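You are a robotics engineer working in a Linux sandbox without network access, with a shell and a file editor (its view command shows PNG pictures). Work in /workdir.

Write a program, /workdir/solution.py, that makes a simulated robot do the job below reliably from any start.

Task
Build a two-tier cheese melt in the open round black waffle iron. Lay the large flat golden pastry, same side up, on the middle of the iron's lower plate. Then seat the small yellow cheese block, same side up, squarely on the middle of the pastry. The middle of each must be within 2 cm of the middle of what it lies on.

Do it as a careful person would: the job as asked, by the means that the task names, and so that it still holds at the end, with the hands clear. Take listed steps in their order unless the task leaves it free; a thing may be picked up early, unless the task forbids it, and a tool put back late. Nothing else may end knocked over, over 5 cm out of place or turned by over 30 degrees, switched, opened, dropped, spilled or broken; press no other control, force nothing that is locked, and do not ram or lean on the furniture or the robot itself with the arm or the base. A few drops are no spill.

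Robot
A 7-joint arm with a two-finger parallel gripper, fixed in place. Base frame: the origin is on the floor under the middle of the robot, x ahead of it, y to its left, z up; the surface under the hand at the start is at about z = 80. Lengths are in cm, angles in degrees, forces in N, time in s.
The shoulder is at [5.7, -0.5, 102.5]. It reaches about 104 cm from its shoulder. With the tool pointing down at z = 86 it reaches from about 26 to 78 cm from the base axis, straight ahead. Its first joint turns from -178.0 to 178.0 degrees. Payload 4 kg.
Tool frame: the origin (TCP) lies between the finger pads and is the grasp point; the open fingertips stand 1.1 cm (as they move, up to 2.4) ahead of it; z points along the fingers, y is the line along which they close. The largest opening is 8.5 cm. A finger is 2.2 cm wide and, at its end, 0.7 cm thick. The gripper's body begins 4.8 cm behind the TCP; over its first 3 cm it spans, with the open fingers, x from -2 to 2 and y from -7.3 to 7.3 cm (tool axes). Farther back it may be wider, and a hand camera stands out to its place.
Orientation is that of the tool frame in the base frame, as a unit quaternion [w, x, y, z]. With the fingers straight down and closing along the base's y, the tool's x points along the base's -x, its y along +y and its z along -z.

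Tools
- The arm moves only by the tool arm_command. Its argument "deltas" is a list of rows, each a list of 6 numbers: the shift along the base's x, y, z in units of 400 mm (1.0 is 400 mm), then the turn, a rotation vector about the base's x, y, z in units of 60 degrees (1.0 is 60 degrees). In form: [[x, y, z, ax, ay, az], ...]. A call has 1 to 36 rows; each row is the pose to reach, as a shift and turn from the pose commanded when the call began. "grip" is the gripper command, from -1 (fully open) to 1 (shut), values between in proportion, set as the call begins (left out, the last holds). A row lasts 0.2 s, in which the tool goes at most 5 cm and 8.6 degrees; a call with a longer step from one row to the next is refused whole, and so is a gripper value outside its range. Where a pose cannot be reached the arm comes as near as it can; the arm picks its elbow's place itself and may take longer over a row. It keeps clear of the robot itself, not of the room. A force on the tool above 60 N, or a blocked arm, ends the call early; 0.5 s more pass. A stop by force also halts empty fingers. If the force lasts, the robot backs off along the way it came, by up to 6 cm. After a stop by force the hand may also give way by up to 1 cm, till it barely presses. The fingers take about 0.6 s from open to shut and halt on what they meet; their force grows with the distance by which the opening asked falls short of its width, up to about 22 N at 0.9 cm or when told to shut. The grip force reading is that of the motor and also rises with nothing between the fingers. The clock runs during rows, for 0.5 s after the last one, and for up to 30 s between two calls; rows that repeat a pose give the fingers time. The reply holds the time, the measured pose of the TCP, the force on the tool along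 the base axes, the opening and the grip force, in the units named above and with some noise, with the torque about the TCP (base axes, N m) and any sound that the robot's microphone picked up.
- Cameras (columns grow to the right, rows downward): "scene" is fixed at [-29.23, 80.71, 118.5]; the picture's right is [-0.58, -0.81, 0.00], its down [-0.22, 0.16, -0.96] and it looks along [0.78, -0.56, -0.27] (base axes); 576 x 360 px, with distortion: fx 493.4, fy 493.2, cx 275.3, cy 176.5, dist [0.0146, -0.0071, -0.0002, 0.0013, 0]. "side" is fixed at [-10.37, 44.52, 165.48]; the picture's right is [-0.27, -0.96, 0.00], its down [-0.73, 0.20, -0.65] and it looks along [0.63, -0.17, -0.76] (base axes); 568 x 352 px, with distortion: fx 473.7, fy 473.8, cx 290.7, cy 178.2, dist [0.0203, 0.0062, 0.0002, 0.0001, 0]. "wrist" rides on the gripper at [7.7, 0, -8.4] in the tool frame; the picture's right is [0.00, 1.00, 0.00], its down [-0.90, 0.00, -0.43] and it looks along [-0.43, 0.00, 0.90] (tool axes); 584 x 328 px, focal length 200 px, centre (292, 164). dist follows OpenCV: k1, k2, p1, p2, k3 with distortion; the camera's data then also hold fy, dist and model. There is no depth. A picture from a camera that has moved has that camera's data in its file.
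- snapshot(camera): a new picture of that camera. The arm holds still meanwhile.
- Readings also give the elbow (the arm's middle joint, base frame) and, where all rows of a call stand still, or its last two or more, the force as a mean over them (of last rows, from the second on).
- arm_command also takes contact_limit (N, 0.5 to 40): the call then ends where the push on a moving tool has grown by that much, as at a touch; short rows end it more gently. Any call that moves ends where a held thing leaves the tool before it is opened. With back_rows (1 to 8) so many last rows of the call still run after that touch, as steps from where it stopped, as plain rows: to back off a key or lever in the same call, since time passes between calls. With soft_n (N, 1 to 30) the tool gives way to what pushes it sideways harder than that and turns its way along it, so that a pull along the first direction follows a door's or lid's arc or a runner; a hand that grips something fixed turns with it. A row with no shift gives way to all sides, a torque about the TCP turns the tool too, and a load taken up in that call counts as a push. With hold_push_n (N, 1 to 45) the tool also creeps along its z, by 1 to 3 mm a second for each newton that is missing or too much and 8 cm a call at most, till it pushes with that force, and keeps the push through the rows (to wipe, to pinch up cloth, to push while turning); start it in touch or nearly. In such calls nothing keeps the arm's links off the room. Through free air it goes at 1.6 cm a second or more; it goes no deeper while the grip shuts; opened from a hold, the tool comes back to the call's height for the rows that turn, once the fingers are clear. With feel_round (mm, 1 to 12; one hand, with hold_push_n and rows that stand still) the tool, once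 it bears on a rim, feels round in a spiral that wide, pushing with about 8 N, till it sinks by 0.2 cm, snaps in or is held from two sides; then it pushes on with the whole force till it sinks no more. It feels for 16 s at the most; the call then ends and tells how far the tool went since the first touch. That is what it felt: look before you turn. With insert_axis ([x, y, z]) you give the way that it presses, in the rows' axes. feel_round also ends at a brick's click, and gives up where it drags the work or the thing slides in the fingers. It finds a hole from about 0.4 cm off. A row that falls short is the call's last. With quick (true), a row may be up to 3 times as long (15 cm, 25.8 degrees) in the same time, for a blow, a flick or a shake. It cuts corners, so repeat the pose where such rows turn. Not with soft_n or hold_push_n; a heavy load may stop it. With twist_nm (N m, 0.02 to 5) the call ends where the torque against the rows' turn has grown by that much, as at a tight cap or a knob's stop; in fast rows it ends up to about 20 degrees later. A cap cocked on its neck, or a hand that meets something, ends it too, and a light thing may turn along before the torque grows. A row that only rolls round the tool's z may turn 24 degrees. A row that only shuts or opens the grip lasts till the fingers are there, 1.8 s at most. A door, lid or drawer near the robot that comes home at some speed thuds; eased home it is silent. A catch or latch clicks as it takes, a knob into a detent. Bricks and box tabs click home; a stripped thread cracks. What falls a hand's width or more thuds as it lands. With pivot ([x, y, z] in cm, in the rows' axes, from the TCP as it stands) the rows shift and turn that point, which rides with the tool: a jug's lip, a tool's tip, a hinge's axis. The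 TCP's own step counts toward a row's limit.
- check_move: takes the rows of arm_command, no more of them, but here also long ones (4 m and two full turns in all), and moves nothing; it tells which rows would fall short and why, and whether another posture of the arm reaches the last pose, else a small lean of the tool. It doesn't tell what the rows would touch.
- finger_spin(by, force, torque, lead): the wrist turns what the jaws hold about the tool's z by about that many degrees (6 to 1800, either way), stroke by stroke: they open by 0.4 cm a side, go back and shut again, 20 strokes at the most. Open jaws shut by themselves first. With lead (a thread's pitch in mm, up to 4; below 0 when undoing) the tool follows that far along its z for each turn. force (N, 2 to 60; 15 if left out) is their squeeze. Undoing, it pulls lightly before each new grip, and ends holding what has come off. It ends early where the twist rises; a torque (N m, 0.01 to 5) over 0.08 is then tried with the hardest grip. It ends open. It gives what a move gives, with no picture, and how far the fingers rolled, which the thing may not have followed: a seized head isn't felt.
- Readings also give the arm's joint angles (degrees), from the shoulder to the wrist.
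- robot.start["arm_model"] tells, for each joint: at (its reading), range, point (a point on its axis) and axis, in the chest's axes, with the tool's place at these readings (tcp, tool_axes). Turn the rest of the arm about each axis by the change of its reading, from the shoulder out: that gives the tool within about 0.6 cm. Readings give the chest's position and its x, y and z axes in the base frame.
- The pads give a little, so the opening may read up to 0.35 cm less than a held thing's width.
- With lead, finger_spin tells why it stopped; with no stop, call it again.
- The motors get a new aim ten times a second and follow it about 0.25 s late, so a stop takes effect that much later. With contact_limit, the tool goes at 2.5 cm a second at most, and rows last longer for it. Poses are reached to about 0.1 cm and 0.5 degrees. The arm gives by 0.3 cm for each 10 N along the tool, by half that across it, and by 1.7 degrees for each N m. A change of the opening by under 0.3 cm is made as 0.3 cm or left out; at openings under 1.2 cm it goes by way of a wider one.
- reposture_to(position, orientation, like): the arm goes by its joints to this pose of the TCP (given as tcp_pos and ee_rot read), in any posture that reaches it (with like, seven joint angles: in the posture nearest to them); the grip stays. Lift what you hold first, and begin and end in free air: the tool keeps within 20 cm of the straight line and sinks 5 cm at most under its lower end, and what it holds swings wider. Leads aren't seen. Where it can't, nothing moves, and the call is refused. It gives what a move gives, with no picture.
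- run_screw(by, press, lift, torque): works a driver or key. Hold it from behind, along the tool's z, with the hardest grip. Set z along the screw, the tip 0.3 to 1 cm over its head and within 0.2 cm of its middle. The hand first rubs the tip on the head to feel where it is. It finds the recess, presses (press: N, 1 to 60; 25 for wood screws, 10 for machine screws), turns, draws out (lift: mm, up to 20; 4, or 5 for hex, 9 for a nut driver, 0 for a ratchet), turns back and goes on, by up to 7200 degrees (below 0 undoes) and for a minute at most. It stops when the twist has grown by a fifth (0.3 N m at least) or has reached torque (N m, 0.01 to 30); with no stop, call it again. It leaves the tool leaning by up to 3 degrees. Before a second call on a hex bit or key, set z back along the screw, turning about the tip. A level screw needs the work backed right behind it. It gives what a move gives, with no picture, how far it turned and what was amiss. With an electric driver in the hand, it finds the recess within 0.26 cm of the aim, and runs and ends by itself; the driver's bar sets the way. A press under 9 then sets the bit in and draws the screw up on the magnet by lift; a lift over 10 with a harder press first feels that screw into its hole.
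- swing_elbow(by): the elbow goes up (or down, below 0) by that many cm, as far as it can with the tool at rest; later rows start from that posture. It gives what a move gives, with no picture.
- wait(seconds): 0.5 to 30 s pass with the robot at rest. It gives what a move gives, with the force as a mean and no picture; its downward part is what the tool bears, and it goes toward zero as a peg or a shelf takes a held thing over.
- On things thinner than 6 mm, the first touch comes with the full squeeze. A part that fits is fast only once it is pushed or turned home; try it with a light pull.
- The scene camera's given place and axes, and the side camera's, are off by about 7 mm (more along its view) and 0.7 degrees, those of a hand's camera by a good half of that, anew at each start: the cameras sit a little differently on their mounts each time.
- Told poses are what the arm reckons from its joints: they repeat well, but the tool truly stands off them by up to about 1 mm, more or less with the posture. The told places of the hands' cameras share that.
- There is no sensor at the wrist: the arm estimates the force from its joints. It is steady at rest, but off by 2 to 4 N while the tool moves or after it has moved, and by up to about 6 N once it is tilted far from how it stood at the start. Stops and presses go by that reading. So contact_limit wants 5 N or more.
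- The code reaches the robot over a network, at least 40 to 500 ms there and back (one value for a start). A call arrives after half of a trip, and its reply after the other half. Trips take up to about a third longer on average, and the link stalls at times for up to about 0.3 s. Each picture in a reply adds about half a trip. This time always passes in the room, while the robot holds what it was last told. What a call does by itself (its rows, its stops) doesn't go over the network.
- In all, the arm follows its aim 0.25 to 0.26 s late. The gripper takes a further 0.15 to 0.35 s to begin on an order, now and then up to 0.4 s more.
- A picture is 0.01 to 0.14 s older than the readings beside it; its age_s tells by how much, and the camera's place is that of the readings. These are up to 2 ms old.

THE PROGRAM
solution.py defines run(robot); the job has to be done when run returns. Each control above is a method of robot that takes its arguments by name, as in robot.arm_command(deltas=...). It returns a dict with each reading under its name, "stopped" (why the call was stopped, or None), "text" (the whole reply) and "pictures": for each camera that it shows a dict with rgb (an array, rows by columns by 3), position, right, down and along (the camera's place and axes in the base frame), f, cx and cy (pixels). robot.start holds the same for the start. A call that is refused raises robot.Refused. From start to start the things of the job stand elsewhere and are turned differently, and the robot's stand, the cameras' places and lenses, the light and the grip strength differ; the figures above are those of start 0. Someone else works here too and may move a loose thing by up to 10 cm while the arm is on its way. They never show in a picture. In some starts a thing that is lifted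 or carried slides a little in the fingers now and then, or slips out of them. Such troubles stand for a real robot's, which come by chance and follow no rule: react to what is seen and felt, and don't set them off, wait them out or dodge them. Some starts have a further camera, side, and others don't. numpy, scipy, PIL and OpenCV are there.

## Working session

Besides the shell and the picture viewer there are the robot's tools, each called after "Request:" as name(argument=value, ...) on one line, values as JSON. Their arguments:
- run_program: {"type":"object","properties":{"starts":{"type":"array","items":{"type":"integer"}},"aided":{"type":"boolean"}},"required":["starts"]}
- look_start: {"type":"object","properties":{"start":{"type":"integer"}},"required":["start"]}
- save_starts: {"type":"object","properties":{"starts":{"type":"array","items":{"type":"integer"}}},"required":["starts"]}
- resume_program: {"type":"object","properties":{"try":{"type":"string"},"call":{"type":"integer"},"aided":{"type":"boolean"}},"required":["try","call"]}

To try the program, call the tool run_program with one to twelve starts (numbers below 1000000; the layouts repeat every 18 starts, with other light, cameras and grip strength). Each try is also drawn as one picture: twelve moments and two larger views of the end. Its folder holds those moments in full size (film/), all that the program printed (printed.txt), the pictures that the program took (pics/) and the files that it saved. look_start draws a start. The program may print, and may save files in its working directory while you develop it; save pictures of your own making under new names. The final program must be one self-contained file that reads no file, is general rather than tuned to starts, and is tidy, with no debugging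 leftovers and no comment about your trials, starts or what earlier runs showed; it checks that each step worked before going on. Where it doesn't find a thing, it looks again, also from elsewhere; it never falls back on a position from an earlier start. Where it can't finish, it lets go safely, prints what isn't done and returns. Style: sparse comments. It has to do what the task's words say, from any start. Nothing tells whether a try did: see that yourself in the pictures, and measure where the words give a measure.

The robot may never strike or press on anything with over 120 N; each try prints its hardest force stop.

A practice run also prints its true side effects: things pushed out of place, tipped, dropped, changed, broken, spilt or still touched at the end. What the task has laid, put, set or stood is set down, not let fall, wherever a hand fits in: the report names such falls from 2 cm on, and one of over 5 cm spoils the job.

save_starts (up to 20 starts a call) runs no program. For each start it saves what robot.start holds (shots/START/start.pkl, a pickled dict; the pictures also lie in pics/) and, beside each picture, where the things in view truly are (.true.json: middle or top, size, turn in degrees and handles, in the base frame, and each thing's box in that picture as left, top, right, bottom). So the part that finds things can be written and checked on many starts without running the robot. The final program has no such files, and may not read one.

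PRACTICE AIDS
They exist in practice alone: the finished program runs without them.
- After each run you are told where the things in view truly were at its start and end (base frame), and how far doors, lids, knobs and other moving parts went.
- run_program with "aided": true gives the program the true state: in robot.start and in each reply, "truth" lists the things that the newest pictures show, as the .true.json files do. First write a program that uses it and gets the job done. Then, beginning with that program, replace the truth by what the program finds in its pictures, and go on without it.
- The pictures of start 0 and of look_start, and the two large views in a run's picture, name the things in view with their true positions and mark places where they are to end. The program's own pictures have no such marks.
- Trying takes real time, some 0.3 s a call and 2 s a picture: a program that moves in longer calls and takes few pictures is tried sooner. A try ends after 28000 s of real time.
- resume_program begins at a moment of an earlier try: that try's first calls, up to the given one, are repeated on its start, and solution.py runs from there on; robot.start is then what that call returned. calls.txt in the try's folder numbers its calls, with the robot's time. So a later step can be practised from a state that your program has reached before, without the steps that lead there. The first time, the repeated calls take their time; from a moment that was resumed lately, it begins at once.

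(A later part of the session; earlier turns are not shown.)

Request:
run_program(starts=[8112,8113,8114,8115,8116,8117,8118,8122,8127,8128,8133,8135])

```text
start 8112: the program ran to its end; ended at 105 s after 75 calls; force stops 0; side effects: none; picture: runs/070_start8112/film.png
truly, at the start (base frame, cm): cheese pastry middle [45.4, 74.8, 81.1], turned -90.0 degrees; waffle iron plate top [63.5, 31.5, 84.1], turned -90.0 degrees; yellow cheese block middle [35.6, 41.7, 81.7], turned 145.0 degrees; white cheese piece middle [35.0, 19.0, 81.5], turned -90.0 degrees; grill tray middle [57.2, 0.9, 82.2], slid to 0.0 (shut 0.0, open 19.0); party grill middle [61.5, 1.0, 84.6], turned -86.0 degrees; waffle iron middle [62.9, 31.5, 83.0], turned -90.0 degrees; waffle iron lid middle [72.9, 31.5, 95.5], turned to 84.0 degrees (shut 0.0, open 84.0); grill plug middle [31.6, 19.5, 59.3], turned -116.0 degrees
truly, at the end (base frame, cm): cheese pastry middle [63.6, 31.2, 85.2], turned -119.0 degrees; waffle iron plate top [63.5, 31.5, 84.1], turned -90.0 degrees; yellow cheese block middle [63.5, 31.4, 87.9], turned 150.0 degrees; waffle iron lid middle [72.9, 31.5, 95.5], turned to 84.0 degrees (shut 0.0, open 84.0); waffle iron middle [62.9, 31.5, 83.0], turned -90.0 degrees; olive tongs arm middle [64.7, 53.5, 88.8], turned to -0.0 degrees (shut 0.0, open 7.0); white cheese piece middle [35.0, 19.0, 81.5], turned -90.0 degrees; olives pail middle [66.0, 51.8, 87.5], turned -28.0 degrees; olive tongs middle [66.6, 55.4, 90.7], turned -85.0 degrees; party grill middle [61.5, 1.0, 84.6], turned -86.0 degrees; grill tray middle [57.2, 0.9, 82.2], slid to 0.0 (shut 0.0, open 19.0)
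truly, parts that move: grill tray slides from 0 (shut) to 190 (open) mm: 0 at the start, 0 to 0 on the way, 0 at the end; waffle iron lid turns from 0 (shut) to 84 (open) degrees: 84 at the start, 84 to 84 on the way, 84 at the end; olive tongs arm turns from 0 (shut) to 7 (open) degrees: -0 at the start, -0 to -0 on the way, -0 at the end; pail handle turns from 0 (shut) to 234 (open) degrees: -0 at the start, -0 to -0 on the way, -0 at the end
The pastry is in place.
The cheese block is in place.

start 8113: the program ran to its end; ended at 114 s after 68 calls; force stops 0; side effects: none; picture: runs/070_start8113/film.png
truly, at the start (base frame, cm): cheese pastry middle [30.6, 69.4, 81.1], turned -90.0 degrees; waffle iron plate top [58.5, 26.5, 84.1], turned -90.0 degrees; yellow cheese block middle [31.8, 33.1, 81.7], turned -34.0 degrees
truly, at the end (base frame, cm): cheese pastry middle [58.8, 26.5, 85.2], turned -119.0 degrees; waffle iron plate top [58.5, 26.5, 84.1], turned -90.0 degrees; yellow cheese block middle [58.6, 26.7, 87.9], turned -29.0 degrees; waffle iron lid middle [67.9, 26.5, 95.5], turned to 84.0 degrees (shut 0.0, open 84.0); waffle iron middle [57.9, 26.5, 83.0], turned -90.0 degrees; olive tongs arm middle [59.7, 48.5, 88.8], turned to -0.0 degrees (shut 0.0, open 7.0); white cheese piece middle [30.0, 14.0, 81.5], turned -90.0 degrees; olives pail middle [61.0, 46.8, 87.5], turned -28.0 degrees; olive tongs middle [61.6, 50.4, 90.7], turned -85.0 degrees; party grill middle [56.5, -4.0, 84.6], turned -86.0 degrees; grill tray middle [52.2, -4.1, 82.2], slid to 0.0 (shut 0.0, open 19.0)
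truly, parts that move: olive tongs arm turns from 0 (shut) to 7 (open) degrees: -0 at the start, -0 to -0 on the way, -0 at the end; waffle iron lid turns from 0 (shut) to 84 (open) degrees: 84 at the start, 84 to 84 on the way, 84 at the end; grill tray slides from 0 (shut) to 190 (open) mm: 0 at the start, 0 to 0 on the way, 0 at the end
The pastry is in place.
The cheese block is in place.

start 8114: the program ran to its end; ended at 113 s after 92 calls; force stops 0; side effects: none; picture: runs/070_start8114/film.png
truly, at the start (base frame, cm): cheese pastry middle [39.8, 69.9, 81.1], turned -90.0 degrees; waffle iron plate top [58.5, 26.5, 84.1], turned -90.0 degrees; yellow cheese block middle [27.9, 35.3, 81.7], turned -60.0 degrees; white cheese piece middle [30.0, 14.0, 81.5], turned -90.0 degrees
truly, at the end (base frame, cm): cheese pastry middle [58.5, 26.3, 85.2], turned -119.0 degrees; waffle iron plate top [58.5, 26.5, 84.1], turned -90.0 degrees; yellow cheese block middle [58.4, 26.3, 87.9], turned -30.0 degrees; waffle iron lid middle [67.9, 26.5, 95.5], turned to 84.0 degrees (shut 0.0, open 84.0); waffle iron middle [57.9, 26.5, 83.0], turned -90.0 degrees; olive tongs arm middle [59.7, 48.5, 88.8], turned to -0.0 degrees (shut 0.0, open 7.0); olives pail middle [61.0, 46.8, 87.5], turned -28.0 degrees; white cheese piece middle [30.0, 14.0, 81.5], turned -90.0 degrees; olive tongs middle [61.6, 50.4, 90.7], turned -85.0 degrees; party grill middle [56.5, -4.0, 84.6], turned -86.0 degrees; grill tray middle [52.2, -4.1, 82.2], slid to 0.0 (shut 0.0, open 19.0)
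truly, parts that move: olive tongs arm turns from 0 (shut) to 7 (open) degrees: -0 at the start, -0 to -0 on the way, -0 at the end; waffle iron lid turns from 0 (shut) to 84 (open) degrees: 84 at the start, 84 to 84 on the way, 84 at the end; grill tray slides from 0 (shut) to 190 (open) mm: 0 at the start, 0 to 0 on the way, 0 at the end; pail handle turns from 0 (shut) to 234 (open) degrees: -0 at the start, -0 to -0 on the way, -0 at the end; tongs arm turns from 0 (shut) to 15 (open) degrees: -0 at the start, -0 to -0 on the way, -0 at the end
Picking up again: the pastry slipped out of the fingers.
The pastry is in place.
The cheese block is in place.

start 8115: the program ran to its end; ended at 192 s after 126 calls; force stops 0; side effects: none; picture: runs/070_start8115/film.png
truly, at the start (base frame, cm): cheese pastry middle [34.7, 64.3, 81.1], turned -90.0 degrees; waffle iron plate top [58.5, 26.5, 84.1], turned -90.0 degrees; yellow cheese block middle [25.4, 34.2, 81.7], turned 164.0 degrees
truly, at the end (base frame, cm): cheese pastry middle [58.5, 26.4, 85.2], turned -120.0 degrees; waffle iron plate top [58.5, 26.5, 84.1], turned -90.0 degrees; yellow cheese block middle [58.3, 26.5, 87.9], turned 149.0 degrees; waffle iron lid middle [67.9, 26.5, 95.5], turned to 84.0 degrees (shut 0.0, open 84.0); waffle iron middle [57.9, 26.5, 83.0], turned -90.0 degrees; olive tongs arm middle [59.7, 48.5, 88.8], turned to -0.0 degrees (shut 0.0, open 7.0); olives pail middle [61.0, 46.8, 87.5], turned -28.0 degrees; white cheese piece middle [30.0, 14.0, 81.5], turned -90.0 degrees; olive tongs middle [61.6, 50.4, 90.7], turned -85.0 degrees; party grill middle [56.5, -4.0, 84.6], turned -86.0 degrees; grill tray middle [52.2, -4.1, 82.2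], slid to 0.0 (shut 0.0, open 19.0)
truly, parts that move: olive tongs arm turns from 0 (shut) to 7 (open) degrees: -0 at the start, -0 to -0 on the way, -0 at the end; waffle iron lid turns from 0 (shut) to 84 (open) degrees: 84 at the start, 84 to 84 on the way, 84 at the end; grill tray slides from 0 (shut) to 190 (open) mm: 0 at the start, 0 to 0 on the way, 0 at the end; pail handle turns from 0 (shut) to 234 (open) degrees: -0 at the start, -0 to -0 on the way, -0 at the end
Picking up again: the pastry slipped out of the fingers.
Picking up again: the cheese block slipped out of the fingers.
The pastry is in place.
The cheese block is in place.

start 8116: the program ran to its end; ended at 113 s after 85 calls; force stops 0; side effects: none; picture: runs/070_start8116/film.png
truly, at the start (base frame, cm): cheese pastry middle [43.0, 50.9, 81.1], turned -90.0 degrees; waffle iron plate top [63.5, 26.5, 84.1], turned -90.0 degrees; yellow cheese block middle [41.9, 16.9, 81.7], turned -56.0 degrees; party grill middle [61.5, -4.0, 84.6], turned -86.0 degrees; grill tray middle [57.2, -4.1, 82.2], slid to 0.0 (shut 0.0, open 19.0); white cheese piece middle [35.0, 14.0, 81.5], turned -90.0 degrees; waffle iron lid middle [72.9, 26.5, 95.5], turned to 84.0 degrees (shut 0.0, open 84.0); waffle iron middle [62.9, 26.5, 83.0], turned -90.0 degrees
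truly, at the end (base frame, cm): cheese pastry middle [63.5, 26.5, 85.2], turned 2.0 degrees; waffle iron plate top [63.5, 26.5, 84.1], turned -90.0 degrees; yellow cheese block middle [63.0, 26.3, 87.9], turned 2.0 degrees; waffle iron lid middle [72.9, 26.5, 95.5], turned to 84.0 degrees (shut 0.0, open 84.0); waffle iron middle [62.9, 26.5, 83.0], turned -90.0 degrees; olive tongs arm middle [64.7, 48.5, 88.8], turned to -0.0 degrees (shut 0.0, open 7.0); white cheese piece middle [35.0, 14.0, 81.5], turned -90.0 degrees; olives pail middle [66.0, 46.8, 87.5], turned -28.0 degrees; olive tongs middle [66.6, 50.4, 90.7], turned -85.0 degrees; party grill middle [61.5, -4.0, 84.6], turned -86.0 degrees; grill tray middle [57.2, -4.1, 82.2], slid to 0.0 (shut 0.0, open 19.0)
truly, parts that move: grill tray slides from 0 (shut) to 190 (open) mm: 0 at the start, 0 to 0 on the way, 0 at the end; waffle iron lid turns from 0 (shut) to 84 (open) degrees: 84 at the start, 84 to 84 on the way, 84 at the end; olive tongs arm turns from 0 (shut) to 7 (open) degrees: -0 at the start, -0 to -0 on the way, -0 at the end
The pastry is in place.
The cheese block is in place.

start 8117: the program ran to its end; ended at 105 s after 70 calls; force stops 0; side effects: none; picture: runs/070_start8117/film.png
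truly, at the start (base frame, cm): cheese pastry middle [37.9, 76.4, 81.1], turned -90.0 degrees; waffle iron plate top [63.5, 31.5, 84.1], turned -90.0 degrees; yellow cheese block middle [42.8, 37.6, 81.7], turned -147.0 degrees; white cheese piece middle [35.0, 19.0, 81.5], turned -90.0 degrees; party grill middle [61.5, 1.0, 84.6], turned -86.0 degrees; grill tray middle [57.2, 0.9, 82.2], slid to 0.0 (shut 0.0, open 19.0); waffle iron lid middle [72.9, 31.5, 95.5], turned to 84.0 degrees (shut 0.0, open 84.0); waffle iron middle [62.9, 31.5, 83.0], turned -90.0 degrees
truly, at the end (base frame, cm): cheese pastry middle [63.7, 31.4, 85.2], turned -119.0 degrees; waffle iron plate top [63.5, 31.5, 84.1], turned -90.0 degrees; yellow cheese block middle [63.6, 31.5, 87.9], turned 151.0 degrees; waffle iron lid middle [72.9, 31.5, 95.5], turned to 84.0 degrees (shut 0.0, open 84.0); waffle iron middle [62.9, 31.5, 83.0], turned -90.0 degrees; olive tongs arm middle [64.7, 53.5, 88.8], turned to -0.0 degrees (shut 0.0, open 7.0); white cheese piece middle [35.0, 19.0, 81.5], turned -90.0 degrees; olives pail middle [66.0, 51.8, 87.5], turned -28.0 degrees; olive tongs middle [66.6, 55.4, 90.7], turned -85.0 degrees; party grill middle [61.5, 1.0, 84.6], turned -86.0 degrees; grill tray middle [57.2, 0.9, 82.2], slid to 0.0 (shut 0.0, open 19.0)
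truly, parts that move: grill tray slides from 0 (shut) to 190 (open) mm: 0 at the start, 0 to 0 on the way, 0 at the end; waffle iron lid turns from 0 (shut) to 84 (open) degrees: 84 at the start, 84 to 84 on the way, 84 at the end; olive tongs arm turns from 0 (shut) to 7 (open) degrees: -0 at the start, -0 to -0 on the way, -0 at the end; pail handle turns from 0 (shut) to 234 (open) degrees: -0 at the start, -0 to -0 on the way, -0 at the end
The pastry is in place.
The cheese block is in place.

start 8118: the program ran to its end; ended at 108 s after 82 calls; force stops 0; side effects: none; picture: runs/070_start8118/film.png
truly, at the start (base frame, cm): cheese pastry middle [42.9, 62.6, 81.1], turned -90.0 degrees; waffle iron plate top [58.5, 26.5, 84.1], turned -90.0 degrees; yellow cheese block middle [34.9, 22.7, 81.7], turned -2.0 degrees; white cheese piece middle [30.0, 14.0, 81.5], turned -90.0 degrees
truly, at the end (base frame, cm): cheese pastry middle [58.4, 26.4, 85.2], turned -120.0 degrees; waffle iron plate top [58.5, 26.5, 84.1], turned -90.0 degrees; yellow cheese block middle [58.4, 26.4, 87.9], turned -32.0 degrees; waffle iron lid middle [67.9, 26.5, 95.5], turned to 84.0 degrees (shut 0.0, open 84.0); waffle iron middle [57.8, 26.5, 83.0], turned -90.0 degrees; olive tongs arm middle [59.7, 48.5, 88.8], turned to -0.0 degrees (shut 0.0, open 7.0); olives pail middle [61.0, 46.8, 87.5], turned -28.0 degrees; white cheese piece middle [30.0, 14.0, 81.5], turned -90.0 degrees; olive tongs middle [61.6, 50.4, 90.7], turned -85.0 degrees; party grill middle [56.5, -4.0, 84.6], turned -86.0 degrees; grill tray middle [52.2, -4.0, 82.2], slid to 0.0 (shut 0.0, open 19.0)
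truly, parts that move: olive tongs arm turns from 0 (shut) to 7 (open) degrees: -0 at the start, -0 to -0 on the way, -0 at the end; waffle iron lid turns from 0 (shut) to 84 (open) degrees: 84 at the start, 84 to 84 on the way, 84 at the end; grill tray slides from 0 (shut) to 190 (open) mm: 0 at the start, 0 to 0 on the way, 0 at the end; tongs arm turns from 0 (shut) to 15 (open) degrees: -0 at the start, -0 to -0 on the way, -0 at the end; pail handle turns from 0 (shut) to 234 (open) degrees: -0 at the start, -0 to -0 on the way, -0 at the end
The pastry is in place.
The cheese block is in place.

start 8122: the program ran to its end; ended at 114 s after 70 calls; force stops 0; side effects: none; picture: runs/070_start8122/film.png
truly, at the start (base frame, cm): cheese pastry middle [46.5, 38.7, 81.1], turned -90.0 degrees; waffle iron plate top [68.5, 21.5, 84.1], turned -90.0 degrees; yellow cheese block middle [37.7, 16.4, 81.7], turned -179.0 degrees; waffle iron lid middle [77.9, 21.5, 95.5], turned to 84.0 degrees (shut 0.0, open 84.0); white cheese piece middle [40.0, 9.0, 81.5], turned -90.0 degrees; waffle iron middle [67.9, 21.5, 83.0], turned -90.0 degrees; olive tongs arm middle [69.7, 43.5, 88.8], turned to -0.0 degrees (shut 0.0, open 7.0); olive tongs middle [71.6, 45.4, 90.7], turned -85.0 degrees; olives pail middle [71.0, 41.8, 87.5], turned -28.0 degrees; party grill middle [66.5, -9.0, 84.6], turned -86.0 degrees; grill tray middle [62.2, -9.1, 82.2], slid to 0.0 (shut 0.0, open 19.0)
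truly, at the end (base frame, cm): cheese pastry middle [68.6, 21.5, 85.2], turned 1.0 degrees; waffle iron plate top [68.5, 21.5, 84.1], turned -90.0 degrees; yellow cheese block middle [68.3, 21.7, 87.9], turned -88.0 degrees; waffle iron lid middle [77.9, 21.5, 95.5], turned to 84.0 degrees (shut 0.0, open 84.0); waffle iron middle [67.9, 21.5, 83.0], turned -90.0 degrees; olive tongs arm middle [69.7, 43.5, 88.8], turned to -0.0 degrees (shut 0.0, open 7.0); olives pail middle [71.0, 41.8, 87.5], turned -28.0 degrees; white cheese piece middle [40.0, 9.0, 81.5], turned -90.0 degrees; olive tongs middle [71.6, 45.4, 90.7], turned -85.0 degrees; party grill middle [66.5, -9.0, 84.6], turned -86.0 degrees; grill tray middle [62.2, -9.1, 82.2], slid to 0.0 (shut 0.0, open 19.0)
truly, parts that move: waffle iron lid turns from 0 (shut) to 84 (open) degrees: 84 at the start, 84 to 84 on the way, 84 at the end; olive tongs arm turns from 0 (shut) to 7 (open) degrees: -0 at the start, -0 to -0 on the way, -0 at the end; grill tray slides from 0 (shut) to 190 (open) mm: 0 at the start, 0 to 0 on the way, 0 at the end
The pastry is in place.
The cheese block is in place.

start 8127: the program ran to its end; ended at 96 s after 70 calls; force stops 0; side effects: none; picture: runs/070_start8127/film.png
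truly, at the start (base frame, cm): cheese pastry middle [36.8, 72.6, 81.1], turned -90.0 degrees; waffle iron plate top [63.5, 26.5, 84.1], turned -90.0 degrees; yellow cheese block middle [34.7, 33.6, 81.7], turned -127.0 degrees; party grill middle [61.5, -4.0, 84.6], turned -86.0 degrees; white cheese piece middle [35.0, 14.0, 81.5], turned -90.0 degrees; grill tray middle [57.2, -4.1, 82.2], slid to 0.0 (shut 0.0, open 19.0); waffle iron lid middle [72.9, 26.5, 95.5], turned to 84.0 degrees (shut 0.0, open 84.0); waffle iron middle [62.9, 26.5, 83.0], turned -90.0 degrees
truly, at the end (base frame, cm): cheese pastry middle [63.3, 26.3, 85.2], turned -120.0 degrees; waffle iron plate top [63.5, 26.5, 84.1], turned -90.0 degrees; yellow cheese block middle [63.2, 26.2, 87.9], turned -121.0 degrees; waffle iron lid middle [72.9, 26.5, 95.5], turned to 84.0 degrees (shut 0.0, open 84.0); waffle iron middle [62.9, 26.5, 83.0], turned -90.0 degrees; olive tongs arm middle [64.7, 48.5, 88.8], turned to -0.0 degrees (shut 0.0, open 7.0); olives pail middle [66.0, 46.8, 87.5], turned -28.0 degrees; white cheese piece middle [35.0, 14.0, 81.5], turned -90.0 degrees; olive tongs middle [66.6, 50.4, 90.7], turned -85.0 degrees; party grill middle [61.5, -4.0, 84.6], turned -86.0 degrees; grill tray middle [57.2, -4.1, 82.2], slid to 0.0 (shut 0.0, open 19.0)
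truly, parts that move: grill tray slides from 0 (shut) to 190 (open) mm: 0 at the start, 0 to 0 on the way, 0 at the end; waffle iron lid turns from 0 (shut) to 84 (open) degrees: 84 at the start, 84 to 84 on the way, 84 at the end; olive tongs arm turns from 0 (shut) to 7 (open) degrees: -0 at the start, -0 to -0 on the way, -0 at the end; pail handle turns from 0 (shut) to 234 (open) degrees: -0 at the start, -0 to -0 on the way, -0 at the end
The pastry is in place.
The cheese block is in place.

start 8128: the program ran to its end; ended at 108 s after 77 calls; force stops 0; side effects: none; picture: runs/070_start8128/film.png
truly, at the start (base frame, cm): cheese pastry middle [52.2, 61.6, 81.1], turned -90.0 degrees; waffle iron plate top [63.5, 21.5, 84.1], turned -90.0 degrees; yellow cheese block middle [34.4, 28.0, 81.7], turned -97.0 degrees; party grill middle [61.5, -9.0, 84.6], turned -86.0 degrees; grill tray middle [57.2, -9.1, 82.2], slid to 0.0 (shut 0.0, open 19.0); white cheese piece middle [35.0, 9.0, 81.5], turned -90.0 degrees; waffle iron middle [62.9, 21.5, 83.0], turned -90.0 degrees; waffle iron lid middle [72.9, 21.5, 95.5], turned to 84.0 degrees (shut 0.0, open 84.0)
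truly, at the end (base frame, cm): cheese pastry middle [63.5, 21.5, 85.2], turned -119.0 degrees; waffle iron plate top [63.5, 21.5, 84.1], turned -90.0 degrees; yellow cheese block middle [63.4, 21.5, 87.9], turned -120.0 degrees; waffle iron lid middle [72.9, 21.5, 95.5], turned to 84.0 degrees (shut 0.0, open 84.0); waffle iron middle [62.9, 21.5, 83.0], turned -90.0 degrees; olive tongs arm middle [64.7, 43.5, 88.8], turned to -0.0 degrees (shut 0.0, open 7.0); olives pail middle [66.0, 41.8, 87.5], turned -28.0 degrees; white cheese piece middle [35.0, 9.0, 81.5], turned -90.0 degrees; olive tongs middle [66.6, 45.4, 90.7], turned -85.0 degrees; party grill middle [61.5, -9.0, 84.6], turned -86.0 degrees; grill tray middle [57.2, -9.1, 82.2], slid to 0.0 (shut 0.0, open 19.0)
truly, parts that move: grill tray slides from 0 (shut) to 190 (open) mm: 0 at the start, 0 to 0 on the way, 0 at the end; waffle iron lid turns from 0 (shut) to 84 (open) degrees: 84 at the start, 84 to 84 on the way, 84 at the end; olive tongs arm turns from 0 (shut) to 7 (open) degrees: -0 at the start, -0 to -0 on the way, -0 at the end; tongs arm turns from 0 (shut) to 15 (open) degrees: -0 at the start, -0 to -0 on the way, -0 at the end; pail handle turns from 0 (shut) to 234 (open) degrees: -0 at the start, -0 to -0 on the way, -0 at the end
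The pastry is in place.
The cheese block is in place.

start 8133: the program ran to its end; ended at 81 s after 67 calls; force stops 0; side effects: none; picture: runs/070_start8133/film.png
truly, at the start (base frame, cm): cheese pastry middle [34.7, 64.3, 81.1], turned -90.0 degrees; waffle iron plate top [58.5, 26.5, 84.1], turned -90.0 degrees; yellow cheese block middle [25.4, 34.2, 81.7], turned 164.0 degrees; white cheese piece middle [30.0, 14.0, 81.5], turned -90.0 degrees; waffle iron lid middle [67.9, 26.5, 95.5], turned to 84.0 degrees (shut 0.0, open 84.0); waffle iron middle [57.9, 26.5, 83.0], turned -90.0 degrees; olive tongs arm middle [59.7, 48.5, 88.8], turned to -0.0 degrees (shut 0.0, open 7.0); olive tongs middle [61.6, 50.4, 90.7], turned -85.0 degrees; olives pail middle [61.0, 46.8, 87.5], turned -28.0 degrees; party grill middle [56.5, -4.0, 84.6], turned -86.0 degrees; grill tray middle [52.2, -4.1, 82.2], slid to 0.0 (shut 0.0, open 19.0)
truly, at the end (base frame, cm): cheese pastry middle [58.6, 26.6, 85.2], turned 1.0 degrees; waffle iron plate top [58.5, 26.5, 84.1], turned -90.0 degrees; yellow cheese block middle [58.4, 26.6, 87.9], turned -178.0 degrees; waffle iron lid middle [67.9, 26.5, 95.5], turned to 84.0 degrees (shut 0.0, open 84.0); waffle iron middle [57.9, 26.5, 83.0], turned -90.0 degrees; olive tongs arm middle [59.7, 48.5, 88.8], turned to -0.0 degrees (shut 0.0, open 7.0); olives pail middle [61.0, 46.8, 87.5], turned -28.0 degrees; white cheese piece middle [30.0, 14.0, 81.5], turned -90.0 degrees; olive tongs middle [61.6, 50.4, 90.7], turned -85.0 degrees; party grill middle [56.5, -4.0, 84.6], turned -86.0 degrees; grill tray middle [52.2, -4.1, 82.2], slid to 0.0 (shut 0.0, open 19.0)
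truly, parts that move: waffle iron lid turns from 0 (shut) to 84 (open) degrees: 84 at the start, 84 to 84 on the way, 84 at the end; olive tongs arm turns from 0 (shut) to 7 (open) degrees: -0 at the start, -0 to -0 on the way, -0 at the end; grill tray slides from 0 (shut) to 190 (open) mm: 0 at the start, 0 to 0 on the way, 0 at the end
The pastry is in place.
The cheese block is in place.

start 8135: the program ran to its end; ended at 101 s after 72 calls; force stops 0; side effects: none; picture: runs/070_start8135/film.png
truly, at the start (base frame, cm): cheese pastry middle [37.9, 76.4, 81.1], turned -90.0 degrees; waffle iron plate top [63.5, 31.5, 84.1], turned -90.0 degrees; yellow cheese block middle [42.8, 37.6, 81.7], turned -147.0 degrees; white cheese piece middle [35.0, 19.0, 81.5], turned -90.0 degrees
truly, at the end (base frame, cm): cheese pastry middle [63.6, 31.3, 85.2], turned -119.0 degrees; waffle iron plate top [63.5, 31.5, 84.1], turned -90.0 degrees; yellow cheese block middle [63.5, 31.4, 87.9], turned 150.0 degrees; waffle iron lid middle [72.9, 31.5, 95.5], turned to 84.0 degrees (shut 0.0, open 84.0); waffle iron middle [62.9, 31.5, 83.0], turned -90.0 degrees; olive tongs arm middle [64.7, 53.5, 88.8], turned to -0.0 degrees (shut 0.0, open 7.0); olives pail middle [66.0, 51.8, 87.5], turned -28.0 degrees; white cheese piece middle [35.0, 19.0, 81.5], turned -90.0 degrees; olive tongs middle [66.6, 55.4, 90.7], turned -85.0 degrees; party grill middle [61.5, 1.0, 84.6], turned -86.0 degrees; grill tray middle [57.2, 0.9, 82.2], slid to 0.0 (shut 0.0, open 19.0)
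truly, parts that move: waffle iron lid turns from 0 (shut) to 84 (open) degrees: 84 at the start, 84 to 84 on the way, 84 at the end; olive tongs arm turns from 0 (shut) to 7 (open) degrees: -0 at the start, -0 to -0 on the way, -0 at the end; grill tray slides from 0 (shut) to 190 (open) mm: 0 at the start, 0 to 0 on the way, 0 at the end; pail handle turns from 0 (shut) to 234 (open) degrees: -0 at the start, -0 to -0 on the way, -0 at the end
The pastry is in place.
The cheese block is in place.
```

View /workdir/runs/069_start8100/film.png

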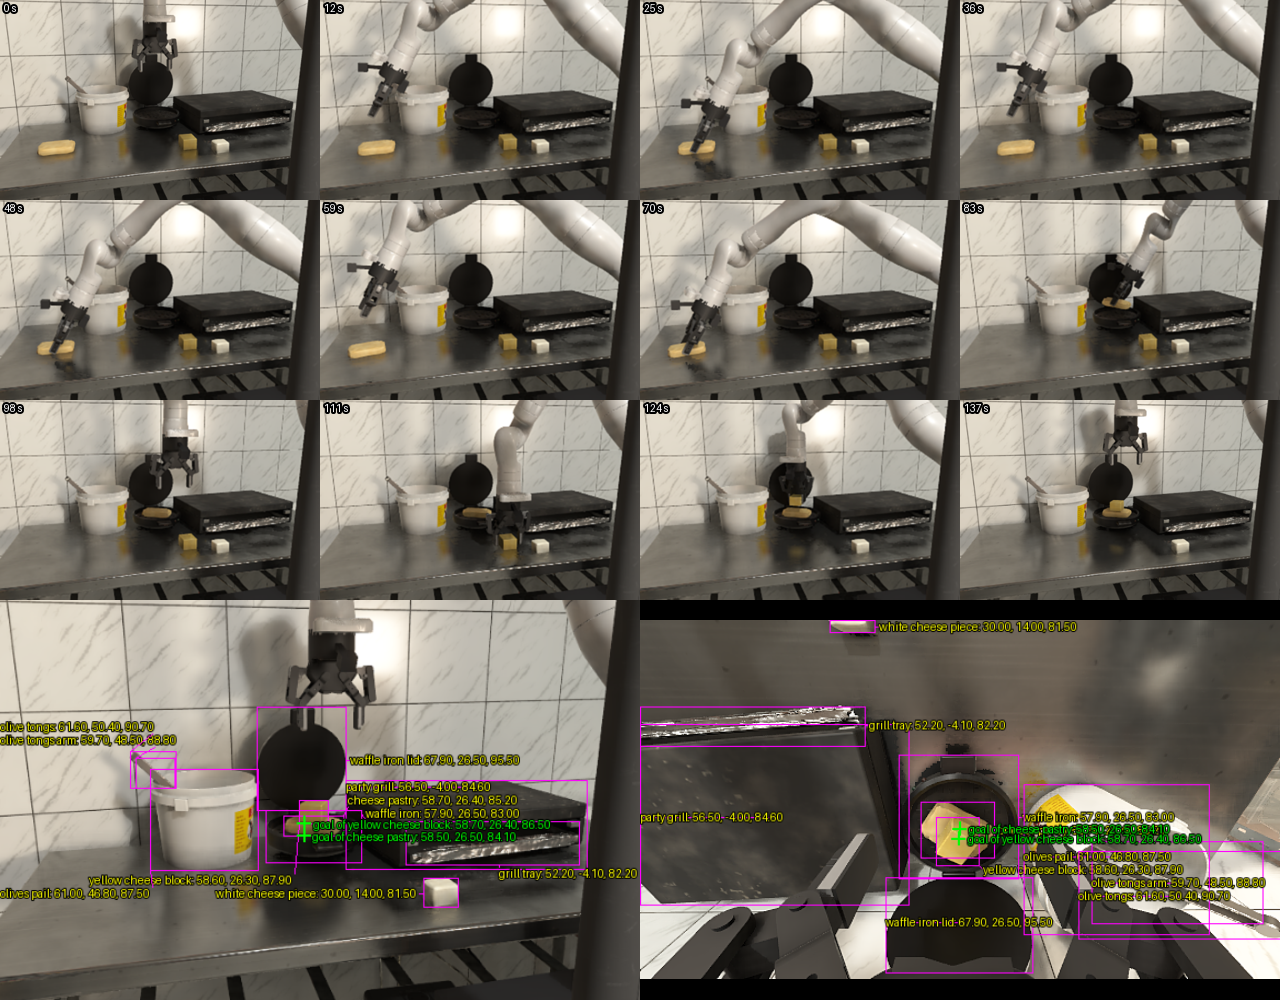

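View /workdir/runs/069_start8110/film.png

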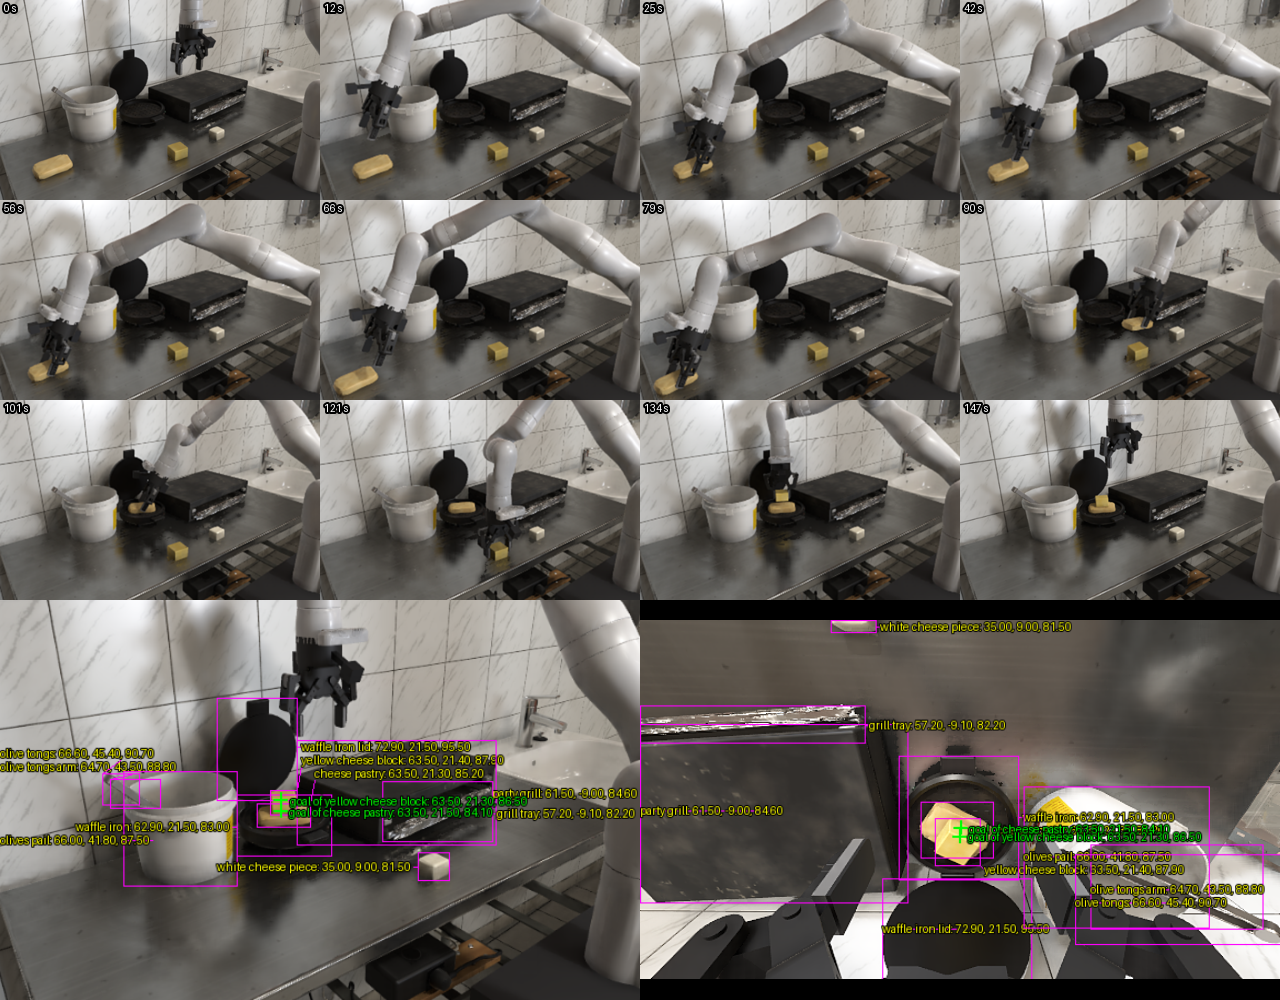

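View /workdir/runs/070_start8115/film.png

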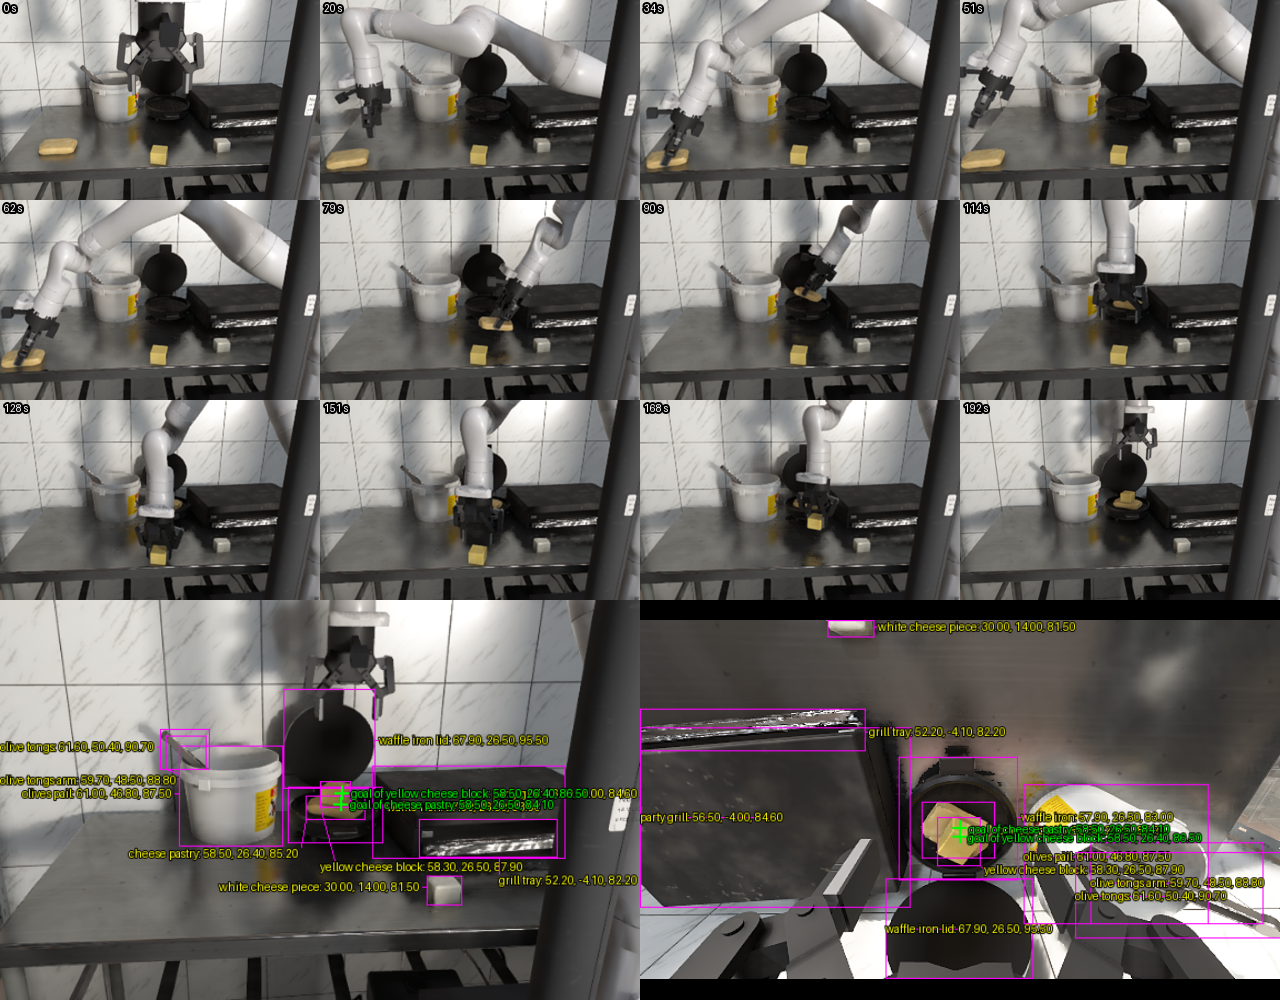

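View /workdir/runs/070_start8114/film.png

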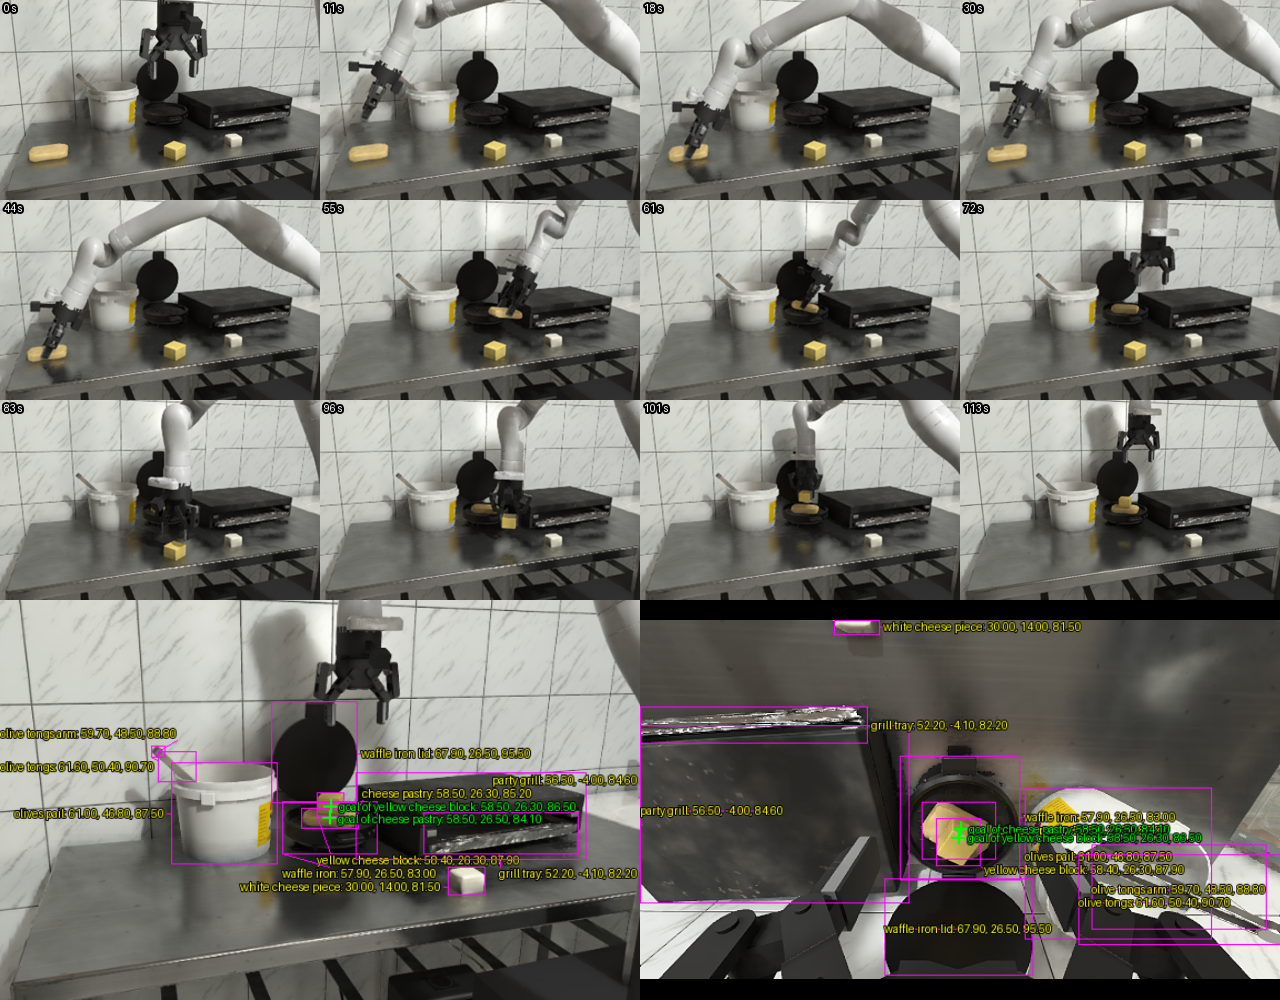

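```bash
cd /workdir && md5sum solution.py runs/069_start8100/solution.py runs/070_start8135/solution.py && tail -12 solution.py
```

```text
5f46a4cb3088776fe78943ad1ac4e00f  solution.py
5f46a4cb3088776fe78943ad1ac4e00f  runs/069_start8100/solution.py
5f46a4cb3088776fe78943ad1ac4e00f  runs/070_start8135/solution.py
            self.travel(Stance(self.iron.at(-12, 0, SURVEY_Z - 10), self.iron.heading))


def run(robot):
    job = Job(robot)
    for step in (job.build, job.stand_clear):
        try:
            step()
        except (Unfinished, robot.Refused) as reason:
            print(f"Stopped: {reason}.")
    for food, done in job.placed.items():
        print(f"The {food.name} is {'in place' if done else 'NOT in place'}.")
```

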